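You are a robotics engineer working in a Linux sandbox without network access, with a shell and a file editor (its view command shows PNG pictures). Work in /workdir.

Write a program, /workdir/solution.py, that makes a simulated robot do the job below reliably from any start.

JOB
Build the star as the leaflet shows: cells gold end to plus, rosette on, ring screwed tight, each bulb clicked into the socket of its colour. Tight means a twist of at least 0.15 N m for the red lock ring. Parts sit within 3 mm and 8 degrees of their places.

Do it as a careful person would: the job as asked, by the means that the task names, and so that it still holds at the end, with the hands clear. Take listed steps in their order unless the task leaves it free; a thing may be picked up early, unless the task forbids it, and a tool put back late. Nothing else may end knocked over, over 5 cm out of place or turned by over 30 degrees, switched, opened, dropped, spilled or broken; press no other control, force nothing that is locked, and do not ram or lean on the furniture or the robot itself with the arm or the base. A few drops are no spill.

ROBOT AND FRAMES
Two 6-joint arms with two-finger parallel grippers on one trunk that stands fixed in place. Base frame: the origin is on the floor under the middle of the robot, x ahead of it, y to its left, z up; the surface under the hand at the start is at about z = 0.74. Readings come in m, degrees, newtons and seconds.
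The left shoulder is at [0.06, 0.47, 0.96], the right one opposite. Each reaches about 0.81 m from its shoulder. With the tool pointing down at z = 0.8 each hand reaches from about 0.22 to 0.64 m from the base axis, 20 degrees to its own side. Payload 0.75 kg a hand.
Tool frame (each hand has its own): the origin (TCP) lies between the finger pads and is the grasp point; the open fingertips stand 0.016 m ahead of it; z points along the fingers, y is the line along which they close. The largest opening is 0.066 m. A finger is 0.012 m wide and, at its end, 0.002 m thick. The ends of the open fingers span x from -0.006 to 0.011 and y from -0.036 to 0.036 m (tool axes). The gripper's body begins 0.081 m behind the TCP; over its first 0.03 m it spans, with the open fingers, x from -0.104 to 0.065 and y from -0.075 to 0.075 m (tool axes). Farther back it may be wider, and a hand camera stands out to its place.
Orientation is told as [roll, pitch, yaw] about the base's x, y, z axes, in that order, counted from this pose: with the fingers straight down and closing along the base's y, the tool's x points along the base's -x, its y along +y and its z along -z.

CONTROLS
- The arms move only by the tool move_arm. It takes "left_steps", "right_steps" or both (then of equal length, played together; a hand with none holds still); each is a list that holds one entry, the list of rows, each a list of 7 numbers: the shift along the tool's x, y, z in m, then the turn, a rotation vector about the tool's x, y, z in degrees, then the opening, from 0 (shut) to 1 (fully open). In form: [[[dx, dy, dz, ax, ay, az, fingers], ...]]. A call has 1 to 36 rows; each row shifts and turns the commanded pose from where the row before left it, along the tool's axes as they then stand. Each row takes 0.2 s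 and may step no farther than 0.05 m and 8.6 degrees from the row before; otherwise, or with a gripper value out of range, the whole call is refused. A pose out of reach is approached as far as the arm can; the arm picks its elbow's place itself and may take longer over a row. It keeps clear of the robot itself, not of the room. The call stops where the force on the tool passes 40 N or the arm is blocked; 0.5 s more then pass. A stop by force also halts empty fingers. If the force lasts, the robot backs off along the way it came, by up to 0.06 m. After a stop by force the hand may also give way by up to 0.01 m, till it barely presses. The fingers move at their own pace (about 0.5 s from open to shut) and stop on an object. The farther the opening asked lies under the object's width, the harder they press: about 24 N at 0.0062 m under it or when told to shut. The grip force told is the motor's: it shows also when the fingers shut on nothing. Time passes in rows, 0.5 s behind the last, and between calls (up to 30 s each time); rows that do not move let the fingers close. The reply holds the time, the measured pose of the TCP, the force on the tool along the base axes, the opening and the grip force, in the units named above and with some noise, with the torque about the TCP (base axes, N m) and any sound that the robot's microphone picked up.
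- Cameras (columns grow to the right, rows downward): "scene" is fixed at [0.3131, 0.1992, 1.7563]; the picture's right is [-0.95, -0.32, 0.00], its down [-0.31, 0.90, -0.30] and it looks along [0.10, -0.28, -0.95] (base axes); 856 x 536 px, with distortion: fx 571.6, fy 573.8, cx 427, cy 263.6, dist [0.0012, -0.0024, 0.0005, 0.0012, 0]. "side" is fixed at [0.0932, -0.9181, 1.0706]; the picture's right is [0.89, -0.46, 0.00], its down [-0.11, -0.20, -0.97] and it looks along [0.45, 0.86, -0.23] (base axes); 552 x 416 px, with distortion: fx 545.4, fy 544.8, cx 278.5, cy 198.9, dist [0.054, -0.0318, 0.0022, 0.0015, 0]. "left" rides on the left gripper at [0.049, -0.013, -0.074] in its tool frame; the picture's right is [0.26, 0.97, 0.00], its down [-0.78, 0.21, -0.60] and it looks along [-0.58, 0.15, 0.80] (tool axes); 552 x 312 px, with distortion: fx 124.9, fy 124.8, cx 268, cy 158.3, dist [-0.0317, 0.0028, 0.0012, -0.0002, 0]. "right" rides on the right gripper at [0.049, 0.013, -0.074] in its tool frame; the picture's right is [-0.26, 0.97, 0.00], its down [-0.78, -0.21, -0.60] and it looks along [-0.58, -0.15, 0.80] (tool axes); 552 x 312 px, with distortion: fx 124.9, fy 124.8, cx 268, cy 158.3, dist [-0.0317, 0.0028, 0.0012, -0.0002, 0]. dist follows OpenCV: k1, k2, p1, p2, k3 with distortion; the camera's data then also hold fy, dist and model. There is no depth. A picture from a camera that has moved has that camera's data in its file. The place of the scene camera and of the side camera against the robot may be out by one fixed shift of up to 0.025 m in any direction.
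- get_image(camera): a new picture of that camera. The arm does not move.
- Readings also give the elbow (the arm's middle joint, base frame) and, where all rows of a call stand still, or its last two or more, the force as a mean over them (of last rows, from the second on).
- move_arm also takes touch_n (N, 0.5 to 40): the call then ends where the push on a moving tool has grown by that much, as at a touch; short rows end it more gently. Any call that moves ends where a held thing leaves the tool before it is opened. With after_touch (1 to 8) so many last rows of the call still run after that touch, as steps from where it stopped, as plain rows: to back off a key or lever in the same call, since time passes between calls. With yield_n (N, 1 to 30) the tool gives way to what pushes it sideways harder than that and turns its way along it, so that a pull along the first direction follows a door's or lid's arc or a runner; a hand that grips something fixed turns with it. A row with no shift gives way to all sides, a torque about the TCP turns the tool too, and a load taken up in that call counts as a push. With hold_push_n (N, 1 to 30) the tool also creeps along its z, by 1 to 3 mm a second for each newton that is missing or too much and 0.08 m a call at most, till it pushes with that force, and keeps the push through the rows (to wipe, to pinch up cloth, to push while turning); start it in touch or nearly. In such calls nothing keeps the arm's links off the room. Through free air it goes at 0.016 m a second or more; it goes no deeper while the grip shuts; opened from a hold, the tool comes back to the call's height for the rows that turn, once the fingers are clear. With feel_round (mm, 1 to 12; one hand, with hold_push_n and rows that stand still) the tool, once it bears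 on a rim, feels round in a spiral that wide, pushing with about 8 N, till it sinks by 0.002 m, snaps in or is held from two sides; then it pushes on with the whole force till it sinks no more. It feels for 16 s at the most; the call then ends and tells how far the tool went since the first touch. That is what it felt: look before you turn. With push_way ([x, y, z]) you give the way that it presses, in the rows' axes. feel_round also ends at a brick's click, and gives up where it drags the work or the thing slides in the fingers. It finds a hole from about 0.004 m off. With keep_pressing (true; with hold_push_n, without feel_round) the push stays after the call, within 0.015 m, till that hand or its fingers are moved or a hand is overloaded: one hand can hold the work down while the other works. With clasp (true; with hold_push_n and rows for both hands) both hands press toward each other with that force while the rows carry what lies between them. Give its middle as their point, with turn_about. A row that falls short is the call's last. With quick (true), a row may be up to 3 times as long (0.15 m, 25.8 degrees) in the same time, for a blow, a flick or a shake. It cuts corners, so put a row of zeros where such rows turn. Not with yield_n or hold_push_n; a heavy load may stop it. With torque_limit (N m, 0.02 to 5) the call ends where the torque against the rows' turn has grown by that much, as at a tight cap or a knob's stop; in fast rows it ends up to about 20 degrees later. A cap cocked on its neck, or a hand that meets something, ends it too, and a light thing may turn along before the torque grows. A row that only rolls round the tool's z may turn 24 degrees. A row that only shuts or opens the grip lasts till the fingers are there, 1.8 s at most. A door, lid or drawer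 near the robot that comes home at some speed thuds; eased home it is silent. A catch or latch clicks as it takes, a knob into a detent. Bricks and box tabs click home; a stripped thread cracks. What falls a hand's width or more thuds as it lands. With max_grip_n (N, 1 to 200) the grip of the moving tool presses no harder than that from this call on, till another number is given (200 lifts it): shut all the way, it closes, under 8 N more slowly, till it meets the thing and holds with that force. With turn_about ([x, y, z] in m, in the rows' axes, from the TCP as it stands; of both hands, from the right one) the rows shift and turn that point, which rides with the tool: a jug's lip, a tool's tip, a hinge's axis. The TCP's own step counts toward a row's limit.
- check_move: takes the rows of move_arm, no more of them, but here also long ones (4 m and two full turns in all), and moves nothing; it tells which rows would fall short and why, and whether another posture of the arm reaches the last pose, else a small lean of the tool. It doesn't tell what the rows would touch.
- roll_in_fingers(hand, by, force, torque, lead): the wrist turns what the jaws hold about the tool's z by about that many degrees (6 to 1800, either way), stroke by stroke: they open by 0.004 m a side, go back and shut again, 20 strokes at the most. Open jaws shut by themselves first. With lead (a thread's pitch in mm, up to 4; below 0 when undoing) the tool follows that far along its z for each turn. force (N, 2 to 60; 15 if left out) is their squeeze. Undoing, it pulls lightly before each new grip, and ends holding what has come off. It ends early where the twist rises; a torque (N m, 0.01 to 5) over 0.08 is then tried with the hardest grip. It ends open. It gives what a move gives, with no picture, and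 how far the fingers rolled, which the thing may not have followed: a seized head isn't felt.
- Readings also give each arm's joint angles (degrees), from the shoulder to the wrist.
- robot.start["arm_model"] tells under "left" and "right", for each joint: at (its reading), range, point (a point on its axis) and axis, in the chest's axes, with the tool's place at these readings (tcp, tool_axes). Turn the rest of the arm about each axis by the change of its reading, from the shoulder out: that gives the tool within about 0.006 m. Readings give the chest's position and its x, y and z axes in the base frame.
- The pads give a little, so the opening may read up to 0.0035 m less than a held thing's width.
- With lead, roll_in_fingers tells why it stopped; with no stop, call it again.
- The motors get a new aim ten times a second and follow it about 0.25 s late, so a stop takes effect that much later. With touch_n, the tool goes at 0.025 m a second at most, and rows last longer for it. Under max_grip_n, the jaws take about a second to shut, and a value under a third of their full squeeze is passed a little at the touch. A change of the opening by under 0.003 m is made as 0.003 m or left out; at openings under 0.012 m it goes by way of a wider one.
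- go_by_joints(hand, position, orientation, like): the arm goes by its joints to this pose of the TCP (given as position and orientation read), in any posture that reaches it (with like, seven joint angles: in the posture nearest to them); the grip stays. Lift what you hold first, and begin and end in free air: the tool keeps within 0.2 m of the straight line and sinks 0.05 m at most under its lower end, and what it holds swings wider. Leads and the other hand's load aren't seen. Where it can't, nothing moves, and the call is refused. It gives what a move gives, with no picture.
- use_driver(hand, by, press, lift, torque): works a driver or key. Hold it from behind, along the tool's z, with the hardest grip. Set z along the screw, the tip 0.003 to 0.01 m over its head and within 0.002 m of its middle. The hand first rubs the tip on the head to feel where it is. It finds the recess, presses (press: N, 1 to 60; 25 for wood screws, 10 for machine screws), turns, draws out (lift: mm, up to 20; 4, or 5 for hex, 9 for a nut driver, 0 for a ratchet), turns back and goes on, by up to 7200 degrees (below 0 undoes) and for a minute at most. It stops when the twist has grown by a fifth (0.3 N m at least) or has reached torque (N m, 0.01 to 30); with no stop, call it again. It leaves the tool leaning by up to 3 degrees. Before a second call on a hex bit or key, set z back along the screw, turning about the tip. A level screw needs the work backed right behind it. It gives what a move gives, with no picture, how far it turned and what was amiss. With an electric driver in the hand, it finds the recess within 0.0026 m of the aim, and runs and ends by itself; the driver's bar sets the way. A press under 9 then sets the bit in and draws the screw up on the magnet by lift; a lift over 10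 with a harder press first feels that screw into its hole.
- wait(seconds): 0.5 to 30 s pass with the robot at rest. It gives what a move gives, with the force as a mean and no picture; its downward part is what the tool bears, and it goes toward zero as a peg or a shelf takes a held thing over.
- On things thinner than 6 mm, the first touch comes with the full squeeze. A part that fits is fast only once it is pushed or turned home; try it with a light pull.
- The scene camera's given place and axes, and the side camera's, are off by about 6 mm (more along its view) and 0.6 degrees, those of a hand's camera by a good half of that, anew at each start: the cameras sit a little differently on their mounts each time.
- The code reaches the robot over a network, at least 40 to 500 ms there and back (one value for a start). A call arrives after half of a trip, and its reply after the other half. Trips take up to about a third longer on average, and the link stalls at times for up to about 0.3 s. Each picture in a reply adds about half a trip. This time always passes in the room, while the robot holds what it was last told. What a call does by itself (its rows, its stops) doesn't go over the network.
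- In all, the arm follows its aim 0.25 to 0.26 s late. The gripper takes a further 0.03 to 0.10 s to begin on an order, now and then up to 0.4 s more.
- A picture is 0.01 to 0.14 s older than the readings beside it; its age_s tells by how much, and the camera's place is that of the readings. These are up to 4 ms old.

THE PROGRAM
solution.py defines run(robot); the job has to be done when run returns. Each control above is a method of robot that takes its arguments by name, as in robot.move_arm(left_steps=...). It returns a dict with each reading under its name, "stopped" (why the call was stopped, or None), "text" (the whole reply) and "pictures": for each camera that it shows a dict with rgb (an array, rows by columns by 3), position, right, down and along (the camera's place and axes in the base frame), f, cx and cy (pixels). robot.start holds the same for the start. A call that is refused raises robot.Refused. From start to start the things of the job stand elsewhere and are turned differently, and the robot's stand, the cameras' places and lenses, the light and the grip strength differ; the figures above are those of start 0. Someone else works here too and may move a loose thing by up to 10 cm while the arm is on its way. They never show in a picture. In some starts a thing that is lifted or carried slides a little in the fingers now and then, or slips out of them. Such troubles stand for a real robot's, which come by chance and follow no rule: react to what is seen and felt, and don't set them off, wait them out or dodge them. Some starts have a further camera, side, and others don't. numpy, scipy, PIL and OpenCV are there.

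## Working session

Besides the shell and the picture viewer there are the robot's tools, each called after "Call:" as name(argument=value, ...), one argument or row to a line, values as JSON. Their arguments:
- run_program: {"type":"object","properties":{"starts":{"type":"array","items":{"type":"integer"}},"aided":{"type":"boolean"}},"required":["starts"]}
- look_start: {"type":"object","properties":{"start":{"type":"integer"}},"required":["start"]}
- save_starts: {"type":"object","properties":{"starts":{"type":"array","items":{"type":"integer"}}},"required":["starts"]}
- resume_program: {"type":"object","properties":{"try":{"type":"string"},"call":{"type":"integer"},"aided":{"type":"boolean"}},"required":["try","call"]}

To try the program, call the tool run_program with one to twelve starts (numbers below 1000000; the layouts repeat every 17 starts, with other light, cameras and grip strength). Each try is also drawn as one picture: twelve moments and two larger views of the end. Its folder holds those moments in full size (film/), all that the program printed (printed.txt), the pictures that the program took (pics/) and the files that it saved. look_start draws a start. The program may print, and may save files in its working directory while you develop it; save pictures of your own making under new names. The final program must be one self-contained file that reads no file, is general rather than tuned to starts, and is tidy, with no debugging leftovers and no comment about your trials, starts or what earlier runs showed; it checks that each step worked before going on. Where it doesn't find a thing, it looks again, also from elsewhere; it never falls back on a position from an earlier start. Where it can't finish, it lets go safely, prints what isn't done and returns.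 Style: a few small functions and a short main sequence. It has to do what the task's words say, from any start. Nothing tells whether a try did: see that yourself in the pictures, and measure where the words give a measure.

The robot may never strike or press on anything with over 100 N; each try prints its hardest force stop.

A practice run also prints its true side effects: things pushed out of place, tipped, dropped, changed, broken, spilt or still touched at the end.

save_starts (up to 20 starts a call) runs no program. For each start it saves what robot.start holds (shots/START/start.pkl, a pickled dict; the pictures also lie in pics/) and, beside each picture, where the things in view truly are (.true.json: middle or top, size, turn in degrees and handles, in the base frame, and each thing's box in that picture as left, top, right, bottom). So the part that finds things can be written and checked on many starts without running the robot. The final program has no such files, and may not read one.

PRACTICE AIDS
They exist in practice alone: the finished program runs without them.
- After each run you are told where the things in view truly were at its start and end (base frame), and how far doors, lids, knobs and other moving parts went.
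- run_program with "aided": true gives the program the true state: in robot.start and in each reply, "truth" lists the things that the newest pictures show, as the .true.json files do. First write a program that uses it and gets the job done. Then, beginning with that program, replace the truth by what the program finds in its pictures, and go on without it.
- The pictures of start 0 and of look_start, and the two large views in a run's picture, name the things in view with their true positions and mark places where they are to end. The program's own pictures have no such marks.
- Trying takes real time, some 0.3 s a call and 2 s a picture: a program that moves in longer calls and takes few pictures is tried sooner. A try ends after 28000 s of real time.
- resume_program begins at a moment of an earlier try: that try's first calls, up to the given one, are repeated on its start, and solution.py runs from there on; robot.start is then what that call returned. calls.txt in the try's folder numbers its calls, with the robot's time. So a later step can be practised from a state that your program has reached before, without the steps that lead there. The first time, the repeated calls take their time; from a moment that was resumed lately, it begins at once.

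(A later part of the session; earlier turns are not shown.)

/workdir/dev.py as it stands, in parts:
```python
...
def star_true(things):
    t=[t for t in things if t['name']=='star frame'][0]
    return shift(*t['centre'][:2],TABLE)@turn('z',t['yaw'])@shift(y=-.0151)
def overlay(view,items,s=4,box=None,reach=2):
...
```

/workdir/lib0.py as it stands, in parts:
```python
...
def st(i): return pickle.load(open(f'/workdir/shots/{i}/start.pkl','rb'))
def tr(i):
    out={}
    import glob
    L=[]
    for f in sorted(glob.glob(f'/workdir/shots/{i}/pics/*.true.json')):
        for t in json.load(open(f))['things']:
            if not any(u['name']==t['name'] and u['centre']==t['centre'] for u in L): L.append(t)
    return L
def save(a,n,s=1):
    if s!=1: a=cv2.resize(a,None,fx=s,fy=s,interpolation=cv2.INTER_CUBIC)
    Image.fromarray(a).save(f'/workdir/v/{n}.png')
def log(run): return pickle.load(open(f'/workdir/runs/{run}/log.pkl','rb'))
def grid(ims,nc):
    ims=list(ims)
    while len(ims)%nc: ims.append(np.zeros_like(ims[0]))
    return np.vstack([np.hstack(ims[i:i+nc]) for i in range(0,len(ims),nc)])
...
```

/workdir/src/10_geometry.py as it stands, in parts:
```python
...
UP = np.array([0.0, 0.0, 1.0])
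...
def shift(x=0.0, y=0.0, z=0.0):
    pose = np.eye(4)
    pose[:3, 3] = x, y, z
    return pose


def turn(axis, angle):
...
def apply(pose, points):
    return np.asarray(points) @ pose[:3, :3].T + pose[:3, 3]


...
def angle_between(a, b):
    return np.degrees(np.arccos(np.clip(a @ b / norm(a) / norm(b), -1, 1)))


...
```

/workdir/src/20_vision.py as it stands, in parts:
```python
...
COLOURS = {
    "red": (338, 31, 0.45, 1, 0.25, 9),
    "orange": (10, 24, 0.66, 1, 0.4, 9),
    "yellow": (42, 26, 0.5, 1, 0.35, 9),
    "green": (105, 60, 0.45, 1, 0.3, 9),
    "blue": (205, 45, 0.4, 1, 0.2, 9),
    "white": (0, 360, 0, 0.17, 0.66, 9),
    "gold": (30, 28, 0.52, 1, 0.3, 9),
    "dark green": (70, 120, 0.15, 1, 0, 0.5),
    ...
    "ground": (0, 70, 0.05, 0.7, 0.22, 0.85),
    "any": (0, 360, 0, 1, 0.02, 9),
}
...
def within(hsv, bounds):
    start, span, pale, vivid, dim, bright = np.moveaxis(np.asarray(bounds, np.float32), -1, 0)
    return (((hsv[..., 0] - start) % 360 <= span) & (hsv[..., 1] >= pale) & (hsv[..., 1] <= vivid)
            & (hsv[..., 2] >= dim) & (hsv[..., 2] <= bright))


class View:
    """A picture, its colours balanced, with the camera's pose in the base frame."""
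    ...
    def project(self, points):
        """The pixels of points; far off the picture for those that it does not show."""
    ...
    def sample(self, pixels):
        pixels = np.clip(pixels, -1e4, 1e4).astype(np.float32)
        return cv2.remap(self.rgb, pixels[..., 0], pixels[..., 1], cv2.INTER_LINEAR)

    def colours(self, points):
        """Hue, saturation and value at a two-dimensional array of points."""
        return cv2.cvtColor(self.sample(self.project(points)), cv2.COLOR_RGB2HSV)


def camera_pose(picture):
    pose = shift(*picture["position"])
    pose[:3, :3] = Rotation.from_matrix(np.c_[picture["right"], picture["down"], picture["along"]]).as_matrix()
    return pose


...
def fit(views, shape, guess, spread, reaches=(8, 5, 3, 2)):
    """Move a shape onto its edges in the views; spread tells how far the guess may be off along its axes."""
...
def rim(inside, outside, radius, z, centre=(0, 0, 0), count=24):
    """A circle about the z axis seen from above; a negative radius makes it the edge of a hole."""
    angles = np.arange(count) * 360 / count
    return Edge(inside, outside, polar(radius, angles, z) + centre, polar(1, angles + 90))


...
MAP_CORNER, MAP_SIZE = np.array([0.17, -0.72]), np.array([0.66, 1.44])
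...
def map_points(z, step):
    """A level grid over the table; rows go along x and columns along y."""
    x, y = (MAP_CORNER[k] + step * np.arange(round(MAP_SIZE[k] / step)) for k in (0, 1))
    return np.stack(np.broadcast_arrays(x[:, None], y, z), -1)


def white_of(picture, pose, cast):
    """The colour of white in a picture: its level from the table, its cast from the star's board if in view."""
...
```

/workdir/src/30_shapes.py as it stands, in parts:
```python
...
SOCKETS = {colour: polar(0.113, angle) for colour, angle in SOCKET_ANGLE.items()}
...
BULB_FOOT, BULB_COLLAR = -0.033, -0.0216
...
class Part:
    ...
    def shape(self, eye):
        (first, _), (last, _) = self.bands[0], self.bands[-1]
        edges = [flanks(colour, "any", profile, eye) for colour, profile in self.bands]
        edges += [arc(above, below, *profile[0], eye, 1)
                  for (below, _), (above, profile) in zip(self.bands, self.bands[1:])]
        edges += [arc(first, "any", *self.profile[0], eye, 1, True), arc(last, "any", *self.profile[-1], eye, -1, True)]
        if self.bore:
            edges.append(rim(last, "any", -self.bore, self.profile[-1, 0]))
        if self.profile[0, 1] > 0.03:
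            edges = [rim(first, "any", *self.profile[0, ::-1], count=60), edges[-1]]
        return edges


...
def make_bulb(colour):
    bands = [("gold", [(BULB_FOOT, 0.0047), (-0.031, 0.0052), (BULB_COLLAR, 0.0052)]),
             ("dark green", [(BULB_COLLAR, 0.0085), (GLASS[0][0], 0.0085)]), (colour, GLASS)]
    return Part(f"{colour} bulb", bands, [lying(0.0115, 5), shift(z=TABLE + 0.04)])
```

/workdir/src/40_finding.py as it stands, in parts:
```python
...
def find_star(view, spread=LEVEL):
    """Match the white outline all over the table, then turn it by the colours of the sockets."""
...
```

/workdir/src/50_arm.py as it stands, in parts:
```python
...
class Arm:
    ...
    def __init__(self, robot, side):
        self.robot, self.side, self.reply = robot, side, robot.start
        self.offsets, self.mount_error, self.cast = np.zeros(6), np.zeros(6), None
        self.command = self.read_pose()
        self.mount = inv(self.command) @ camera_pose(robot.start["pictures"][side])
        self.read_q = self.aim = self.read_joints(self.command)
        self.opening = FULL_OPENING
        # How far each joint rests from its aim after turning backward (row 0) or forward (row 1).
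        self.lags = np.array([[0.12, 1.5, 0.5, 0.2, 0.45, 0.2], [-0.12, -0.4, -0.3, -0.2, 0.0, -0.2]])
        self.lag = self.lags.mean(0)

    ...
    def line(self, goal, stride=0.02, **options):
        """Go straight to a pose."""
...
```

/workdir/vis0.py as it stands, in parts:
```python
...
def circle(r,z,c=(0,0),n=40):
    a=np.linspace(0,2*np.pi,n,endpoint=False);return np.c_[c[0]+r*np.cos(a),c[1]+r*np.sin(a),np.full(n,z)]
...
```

View /workdir/v/a.png

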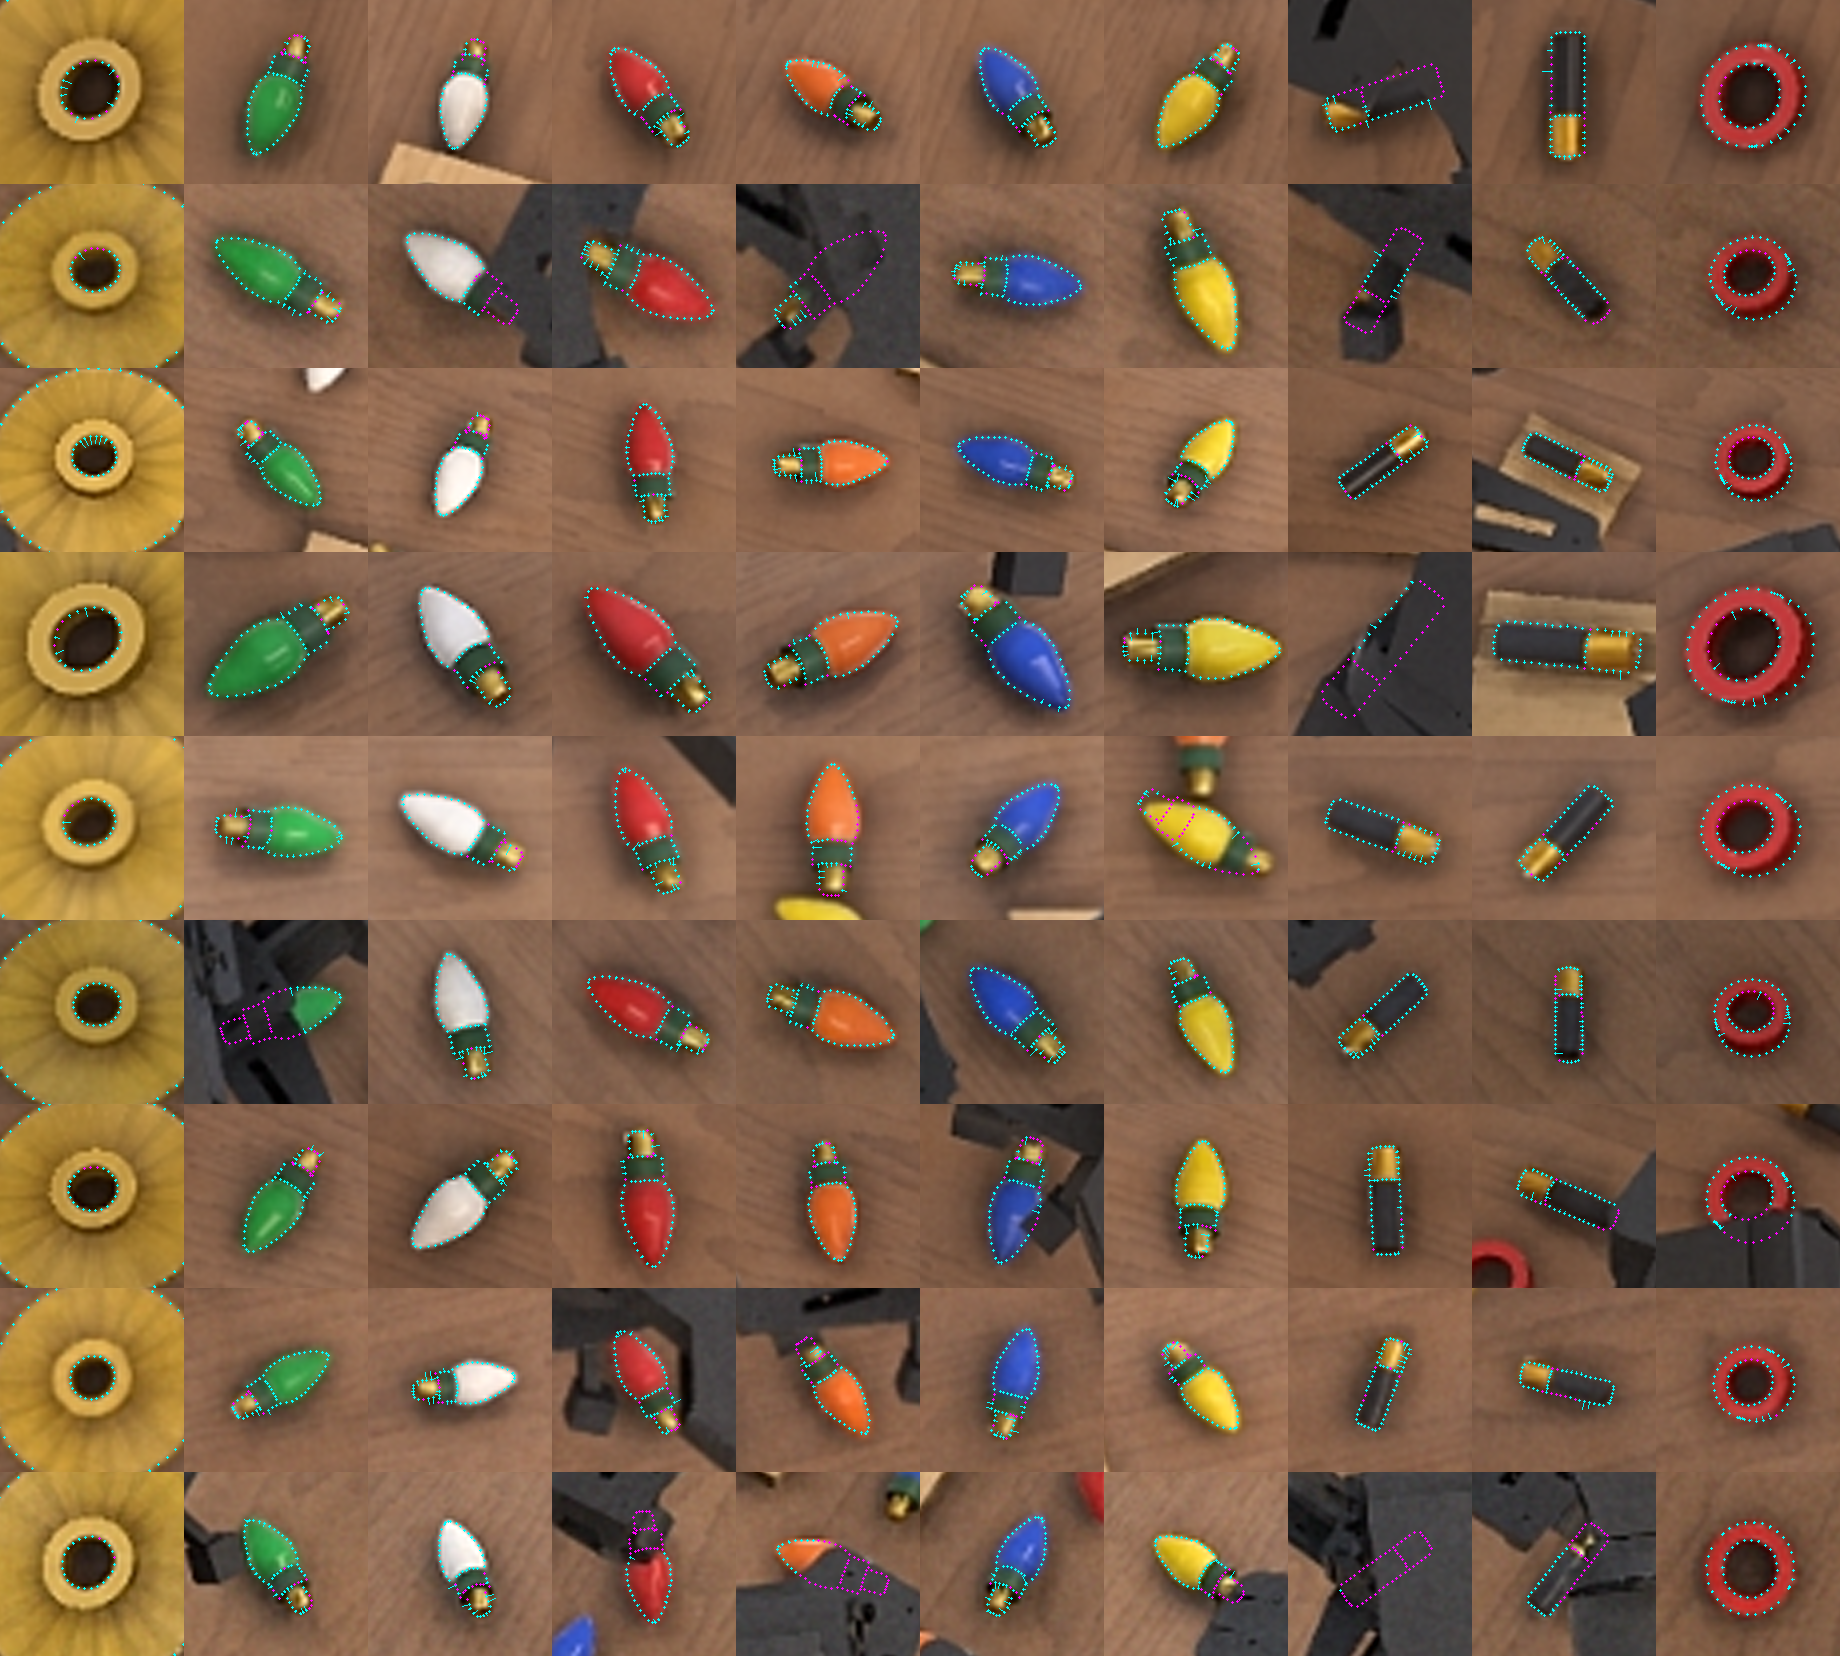

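```bash
cd /workdir && python3 - <<'EOF'
p='src/20_vision.py';s=open(p).read()
s=s.replace('''    "yellow": (42, 26, 0.5, 1, 0.35, 9),''','''    "yellow": (46, 22, 0.5, 1, 0.35, 9),''')
s=s.replace('''    "gold": (30, 28, 0.52, 1, 0.3, 9),''','''    "gold": (32, 15, 0.48, 1, 0.3, 9),
    "brass": (34, 24, 0.33, 1, 0.2, 9),''')
s=s.replace('''"any": (0, 360, 0, 1, 0.02, 9)''','''"any": (0, 360, 0, 1, 0, 9)''')
open(p,'w').write(s)
p='src/30_shapes.py';s=open(p).read()
s=s.replace('''[("gold", [(BULB_FOOT''','''[("brass", [(BULB_FOOT''')
open(p,'w').write(s)
EOF
cat >> src/40_finding.py <<'EOF'


def is_lying(pose):
    return abs(pose[2, 2]) < 0.7


def slack(pose, level=0.008, height=0.0005, dip=0.2):
    """How far a part on the table may be from a guess, along and about its own axes."""
    return (height, level, level, 10, dip, 0.01) if is_lying(pose) else (level, level, height, dip, dip, 0.01)


def stencils(part, pose, step):
    """For each colour of a part seen from above: where it should be, less where it should not, and its weight."""
    half = int((np.abs(part.profile).max() + 0.008) / step)
    x, y = np.mgrid[-half:half + 1, -half:half + 1] * step
    if is_lying(pose):
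        along, across = x * pose[0, 2] + y * pose[1, 2], np.abs(x * pose[1, 2] - y * pose[0, 2])
        areas = [(colour, across < np.interp(along, *np.transpose(profile), 0, 0)) for colour, profile in part.bands]
    else:
        areas = [(part.bands[-1][0], (np.hypot(x, y) >= part.bore) & (np.hypot(x, y) < part.profile[:, 1].max()))]
    body = np.any([area for _, area in areas], 0).astype(np.uint8)
    around = cv2.dilate(body, np.ones((7, 7))) > cv2.dilate(body, np.ones((3, 3)))
    for colour, area in areas:
        beside = around & (cv2.dilate(area.astype(np.uint8), np.ones((7, 7))) > 0)
        yield colour, (area / area.sum() - beside / beside.sum()).astype(np.float32), area.sum() / body.sum()


def spot(view, part, taken=(), near=None, step=0.002):
    """Search the table, or the part of it near a point, for a part; taken lists points and radii to leave out."""
    guesses = []
    for rest in part.rests:
        points = map_points(rest[2, 3] + part.profile[-1, 0] * bool(part.bore), step)
        if near is not None:
            x, y = np.clip(((near[:2] - MAP_CORNER) / step).astype(int), 0, np.array(points.shape[:2]) - 1)
            points = points[max(x - 95, 0):x + 95, max(y - 95, 0):y + 95]
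        hsv, free = view.colours(points), points[..., 0] < 0.8
        for point, radius in taken:
            free &= norm(points[..., :2] - point[:2], axis=2) > radius
        masks = {colour: within(hsv, COLOURS[colour]).astype(np.float32) for colour, _ in part.bands}
        matches = []
        for yaw in range(0, 360, 15 if is_lying(rest) else 360):
            pose = turn("z", yaw) @ rest
            match = free * np.prod([np.maximum(cv2.filter2D(masks[colour], -1, stencil), 0.03)**weight
                                    for colour, stencil, weight in stencils(part, pose, step)], 0)
            matches.append((match.max(), shift(*points.reshape(-1, 3)[match.argmax(), :2]) @ pose))
        guesses.append(max(matches, key=lambda entry: entry[0]))
    fits = [(score, fit([view], part.shape, guess, slack(guess))) for score, guess in guesses if score > 0.4]
    return max((found for score, found in fits if found.share > 0.4), key=lambda found: found.share, default=None)
EOF
cat >> dev.py <<'EOF'
def mk(n): return make_bulb(n.split()[0]) if n.endswith('bulb') else {'penlight cell':make_cell,'gold rosette':make_rosette,'red lock ring':make_ring}.get(n,lambda:None)()
def view(v): return View(v['pic'],v['pose'],white_of(v['pic'],v['pose'],v['cast']))
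EOF
cat > t.py <<'EOF'
from dev import *
import time
ims=[];E=[];t0=time.time()
for s in range(34):
    p=st(s)['pictures']['scene'];pose=camera_pose(p);V=View(p,pose,white_of(p,pose,None));T=tr(s)
    f=find_star(V);S=star_true(T);V.pose=shift(*(S[:3,3]-f.pose[:3,3]))@V.pose
    taken=[(apply(S,c),.022) for c in SOCKETS.values()]+[(S[:3,3],.07)]
    for t in T:
        P=mk(t['name'])
        if P is None: continue
        f=spot(V,P,taken)
        cs=[np.array(u['centre']) for u in T if u['name']==t['name']]
        e=f and min(norm(f.pose[:2,3]-c[:2]) for c in cs)
        if f and P.name=='cell': taken.append((f.pose[:3,3],.02))
        if f: E.append((e,f.share))
        if not f or e>.015 or f.share<.6 or (is_lying(f.pose)!=(t['tilt']>45) and 'bulb' in P.name):
            u=V.project(f.pose[:3,3] if f else cs[0] if P.name!='cell' else max(cs,key=lambda c:min(norm(c[:2]-k[:2]) for k,_ in taken)))
            im=cv2.resize(cv2.getRectSubPix(p['rgb'],(60,60),tuple(u.tolist())),None,fx=3,fy=3) if not f else overlay(V,[(P.shape,f.pose)],3,(60,60)).copy()
            cv2.putText(im,f"{s} {P.name[:7]} "+(f'{e*1e3:.0f} {f.share:.2f}' if f else 'none'),(2,14),0,.45,(255,255,0));ims.append(im)
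print(time.time()-t0,len(ims),np.percentile(E,[5,50,95],0)*[1e3,1])
save(grid(ims[:100],10),'a')
EOF
python3 t.py
```

```text
Traceback (most recent call last):
  File "/workdir/t.py", line 11, in <module>
    f=spot(V,P,taken)
  File "/workdir/src/40_finding.py", line 73, in spot
    fits = [(score, fit([view], part.shape, guess, slack(guess))) for score, guess in guesses if score > 0.4]
                    ~~~^^^^^^^^^^^^^^^^^^^^^^^^^^^^^^^^^^^^^^^^^
  File "/workdir/src/20_vision.py", line 97, in fit
    found = [find_edges(view, shape, pose, reach) for view in views]
             ~~~~~~~~~~^^^^^^^^^^^^^^^^^^^^^^^^^^
  File "/workdir/src/20_vision.py", line 73, in find_edges
    inside, outside = (np.concatenate([[COLOURS[edge[k]]] * len(edge.points) for edge in edges])[:, None]
    ^^^^^^^^^^^^^^^
  File "/workdir/src/20_vision.py", line 73, in <genexpr>
    inside, outside = (np.concatenate([[COLOURS[edge[k]]] * len(edge.points) for edge in edges])[:, None]
                       ~~~~~~~~~~~~~~^^^^^^^^^^^^^^^^^^^^^^^^^^^^^^^^^^^^^^^^^^^^^^^^^^^^^^^^^^^
ValueError: all the input arrays must have same number of dimensions, but the array at index 0 has 2 dimension(s) and the array at index 2 has 1 dimension(s)
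```

View /workdir/v/a.png

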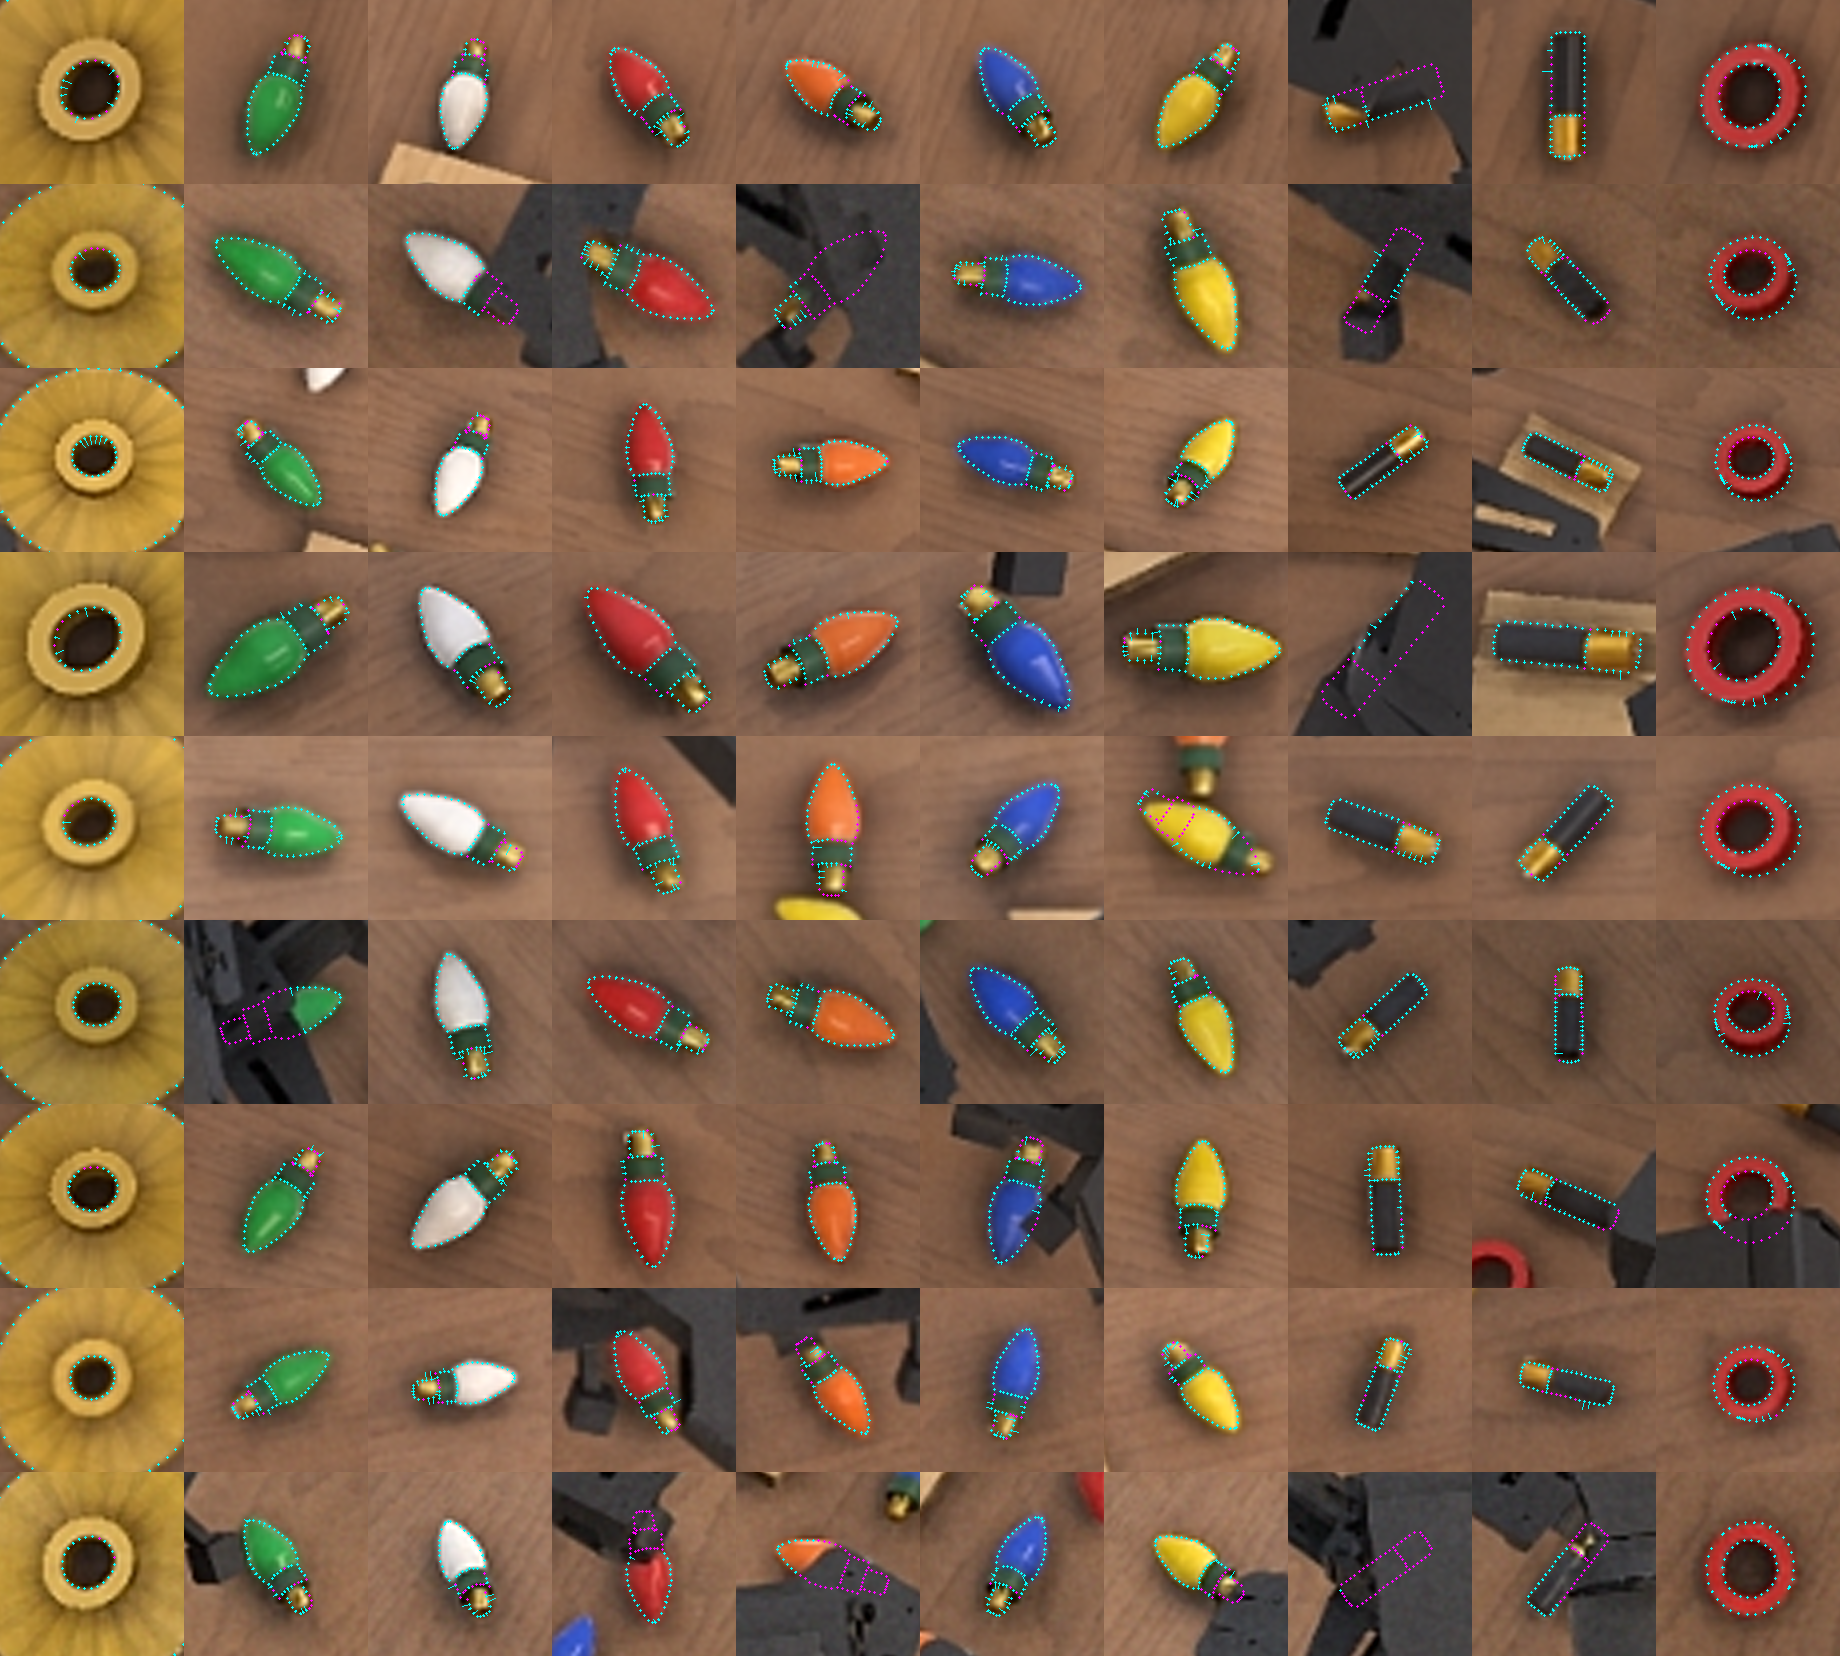

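```bash
cd /workdir && python3 - <<'EOF'
p='src/20_vision.py';s=open(p).read()
s=s.replace('''    inside, outside = (np.concatenate([[COLOURS[edge[k]]] * len(edge.points) for edge in edges])[:, None]
                       for k in (0, 1))''','''    inside, outside = (np.array([[COLOURS[edge[k]]] for edge in edges for _ in edge.points]) for k in (0, 1))''')
open(p,'w').write(s)
p='src/30_shapes.py';s=open(p).read()
s=s.replace('''        if self.profile[0, 1] > 0.03:''','''        elif angle_between(eye, UP) < 17:
            edges.append(rim(last, "any", *self.profile[self.profile[:, 1].argmax(), ::-1]))
        if self.profile[0, 1] > 0.03:''')
open(p,'w').write(s)
EOF
python3 t.py
```

```text
321.02349042892456 41 [[1.53 0.61]
 [4.31 0.86]
 [7.35 0.98]]
```

View /workdir/v/a.png

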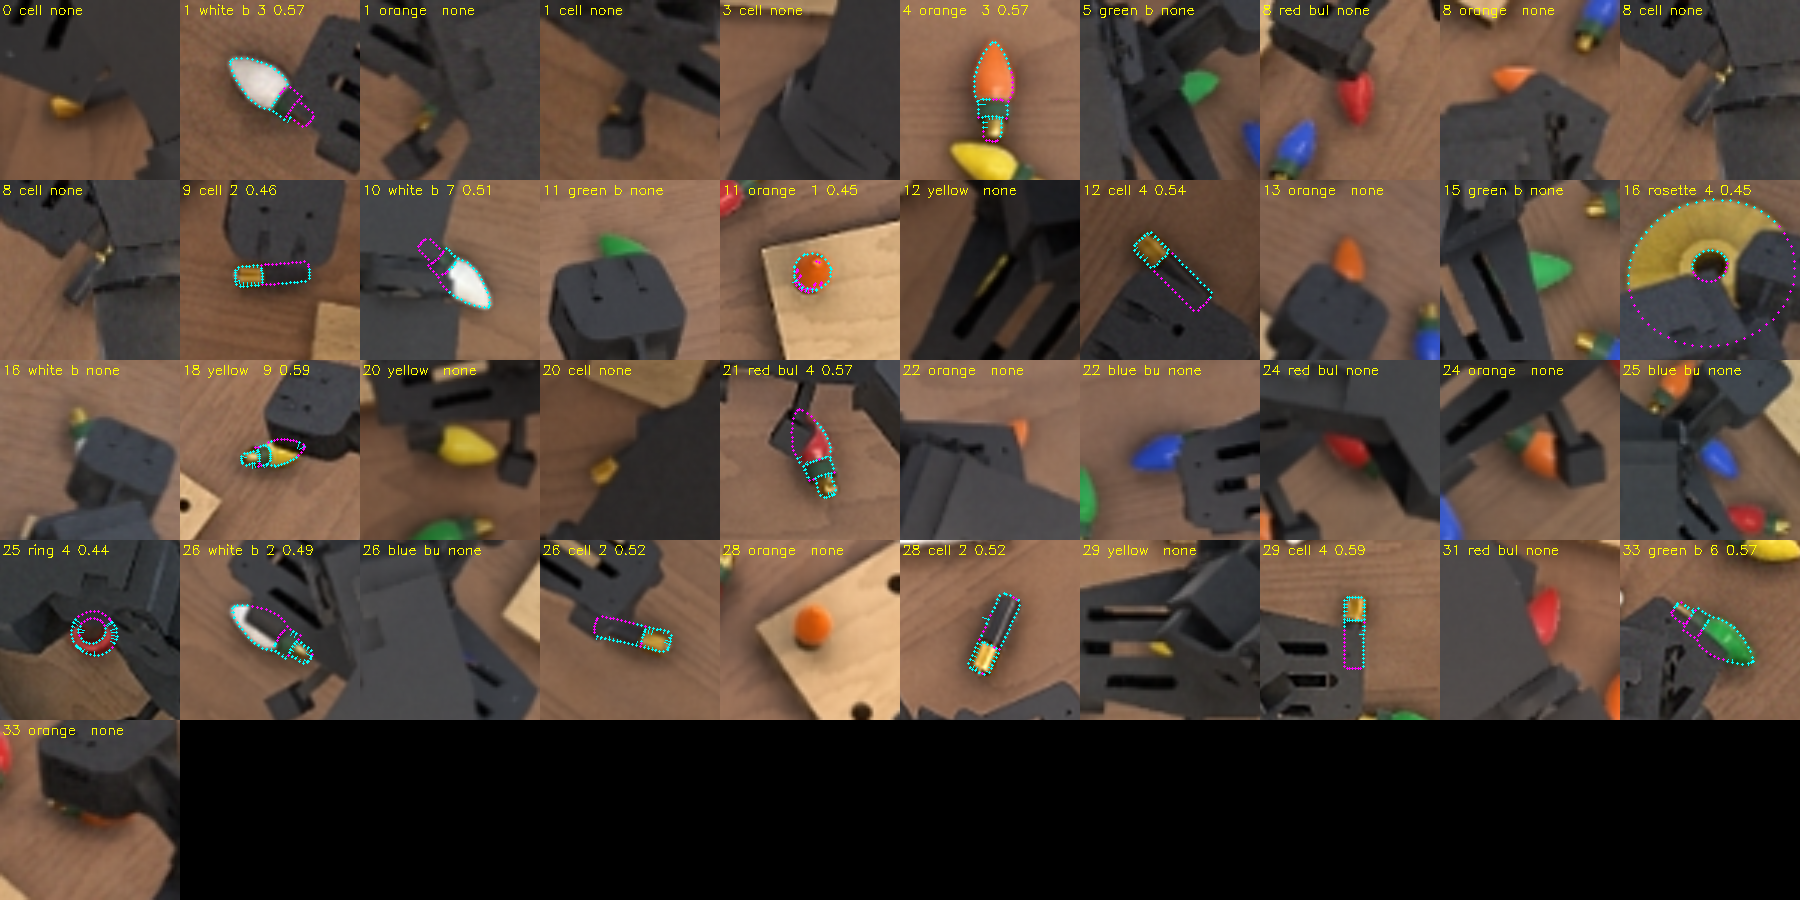

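```bash
cd /workdir && cat > t.py <<'EOF'
from dev import *
v=log('006_start0')['views'][21]
p=v['pic'];V=View(p,inv(v['tool'])@v['pose'],1.)
s=4
im=cv2.resize(np.clip((p['rgb']/255.)**.55*290,0,255).astype(np.uint8),None,fx=s,fy=s,interpolation=cv2.INTER_CUBIC)
def ln(P,c):
    u=V.project(np.array(P)*1e-3);cv2.polylines(im,[np.round((u+.5)*s).astype(np.int32)],False,c,1)
for sg in(1,-1):
    for x,c in((6,(255,0,0)),(-6,(0,255,0)),(11,(255,255,0))): ln([[x,33*sg,z] for z in np.linspace(16,-60,20)],c)
    for z in(16,0,-20,-40,-60):
        ln([[6,y*sg,z] for y in np.linspace(33,63,7)],(0,255,255))
        for y in (43,53,63): cv2.circle(im,tuple(np.round((V.project(np.array([6,y*sg,z])*1e-3)+.5)*s).astype(int).tolist()),3,(0,255,255),-1)
save(im[400:,100:2000],'a')
EOF
python3 t.py
```

```text
(no output)
```

View /workdir/v/a.png

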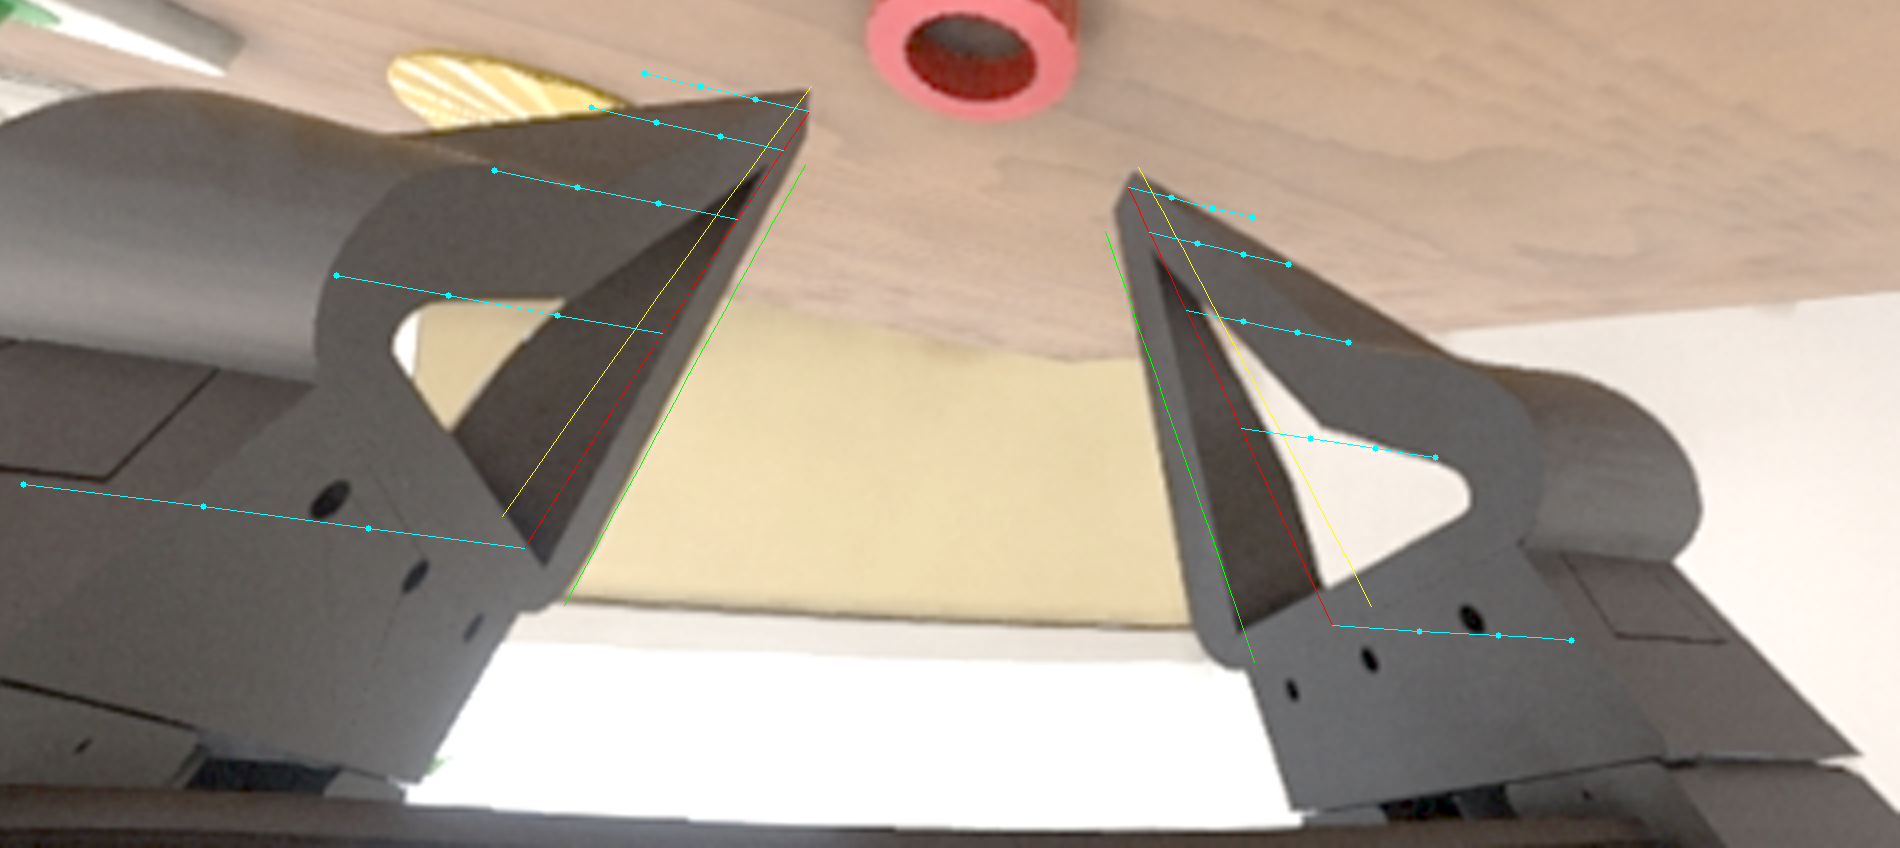

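```bash
cd /workdir && cat > t.py <<'EOF'
from dev import *
ims=[]
for i in(21,24):
  v=log('006_start0')['views'][i]
  p=v['pic'];V=View(p,inv(v['tool'])@v['pose'],255.)
  for sg in(1,-1):
    z,x=np.meshgrid(np.arange(-80,25,.125),np.arange(50,-30,-.125))
    o=V.sample(V.project(np.stack([x,x*0+33*sg,z],-1)*1e-3));o=np.clip(o**.5*300,0,255).astype(np.uint8)
    for k in range(0,840,80): cv2.line(o,(k,0),(k,640),(0,200,200));cv2.putText(o,f'z{k//8-80}',(k+2,12),0,.45,(255,0,0))
    for k in range(0,640,80): cv2.line(o,(0,k),(840,k),(0,200,200));cv2.putText(o,f'x{50-k//8}',(2,k-2),0,.45,(255,0,0))
    ims.append(o)
save(grid(ims,2),'a')
EOF
python3 t.py
```

```text
(no output)
```

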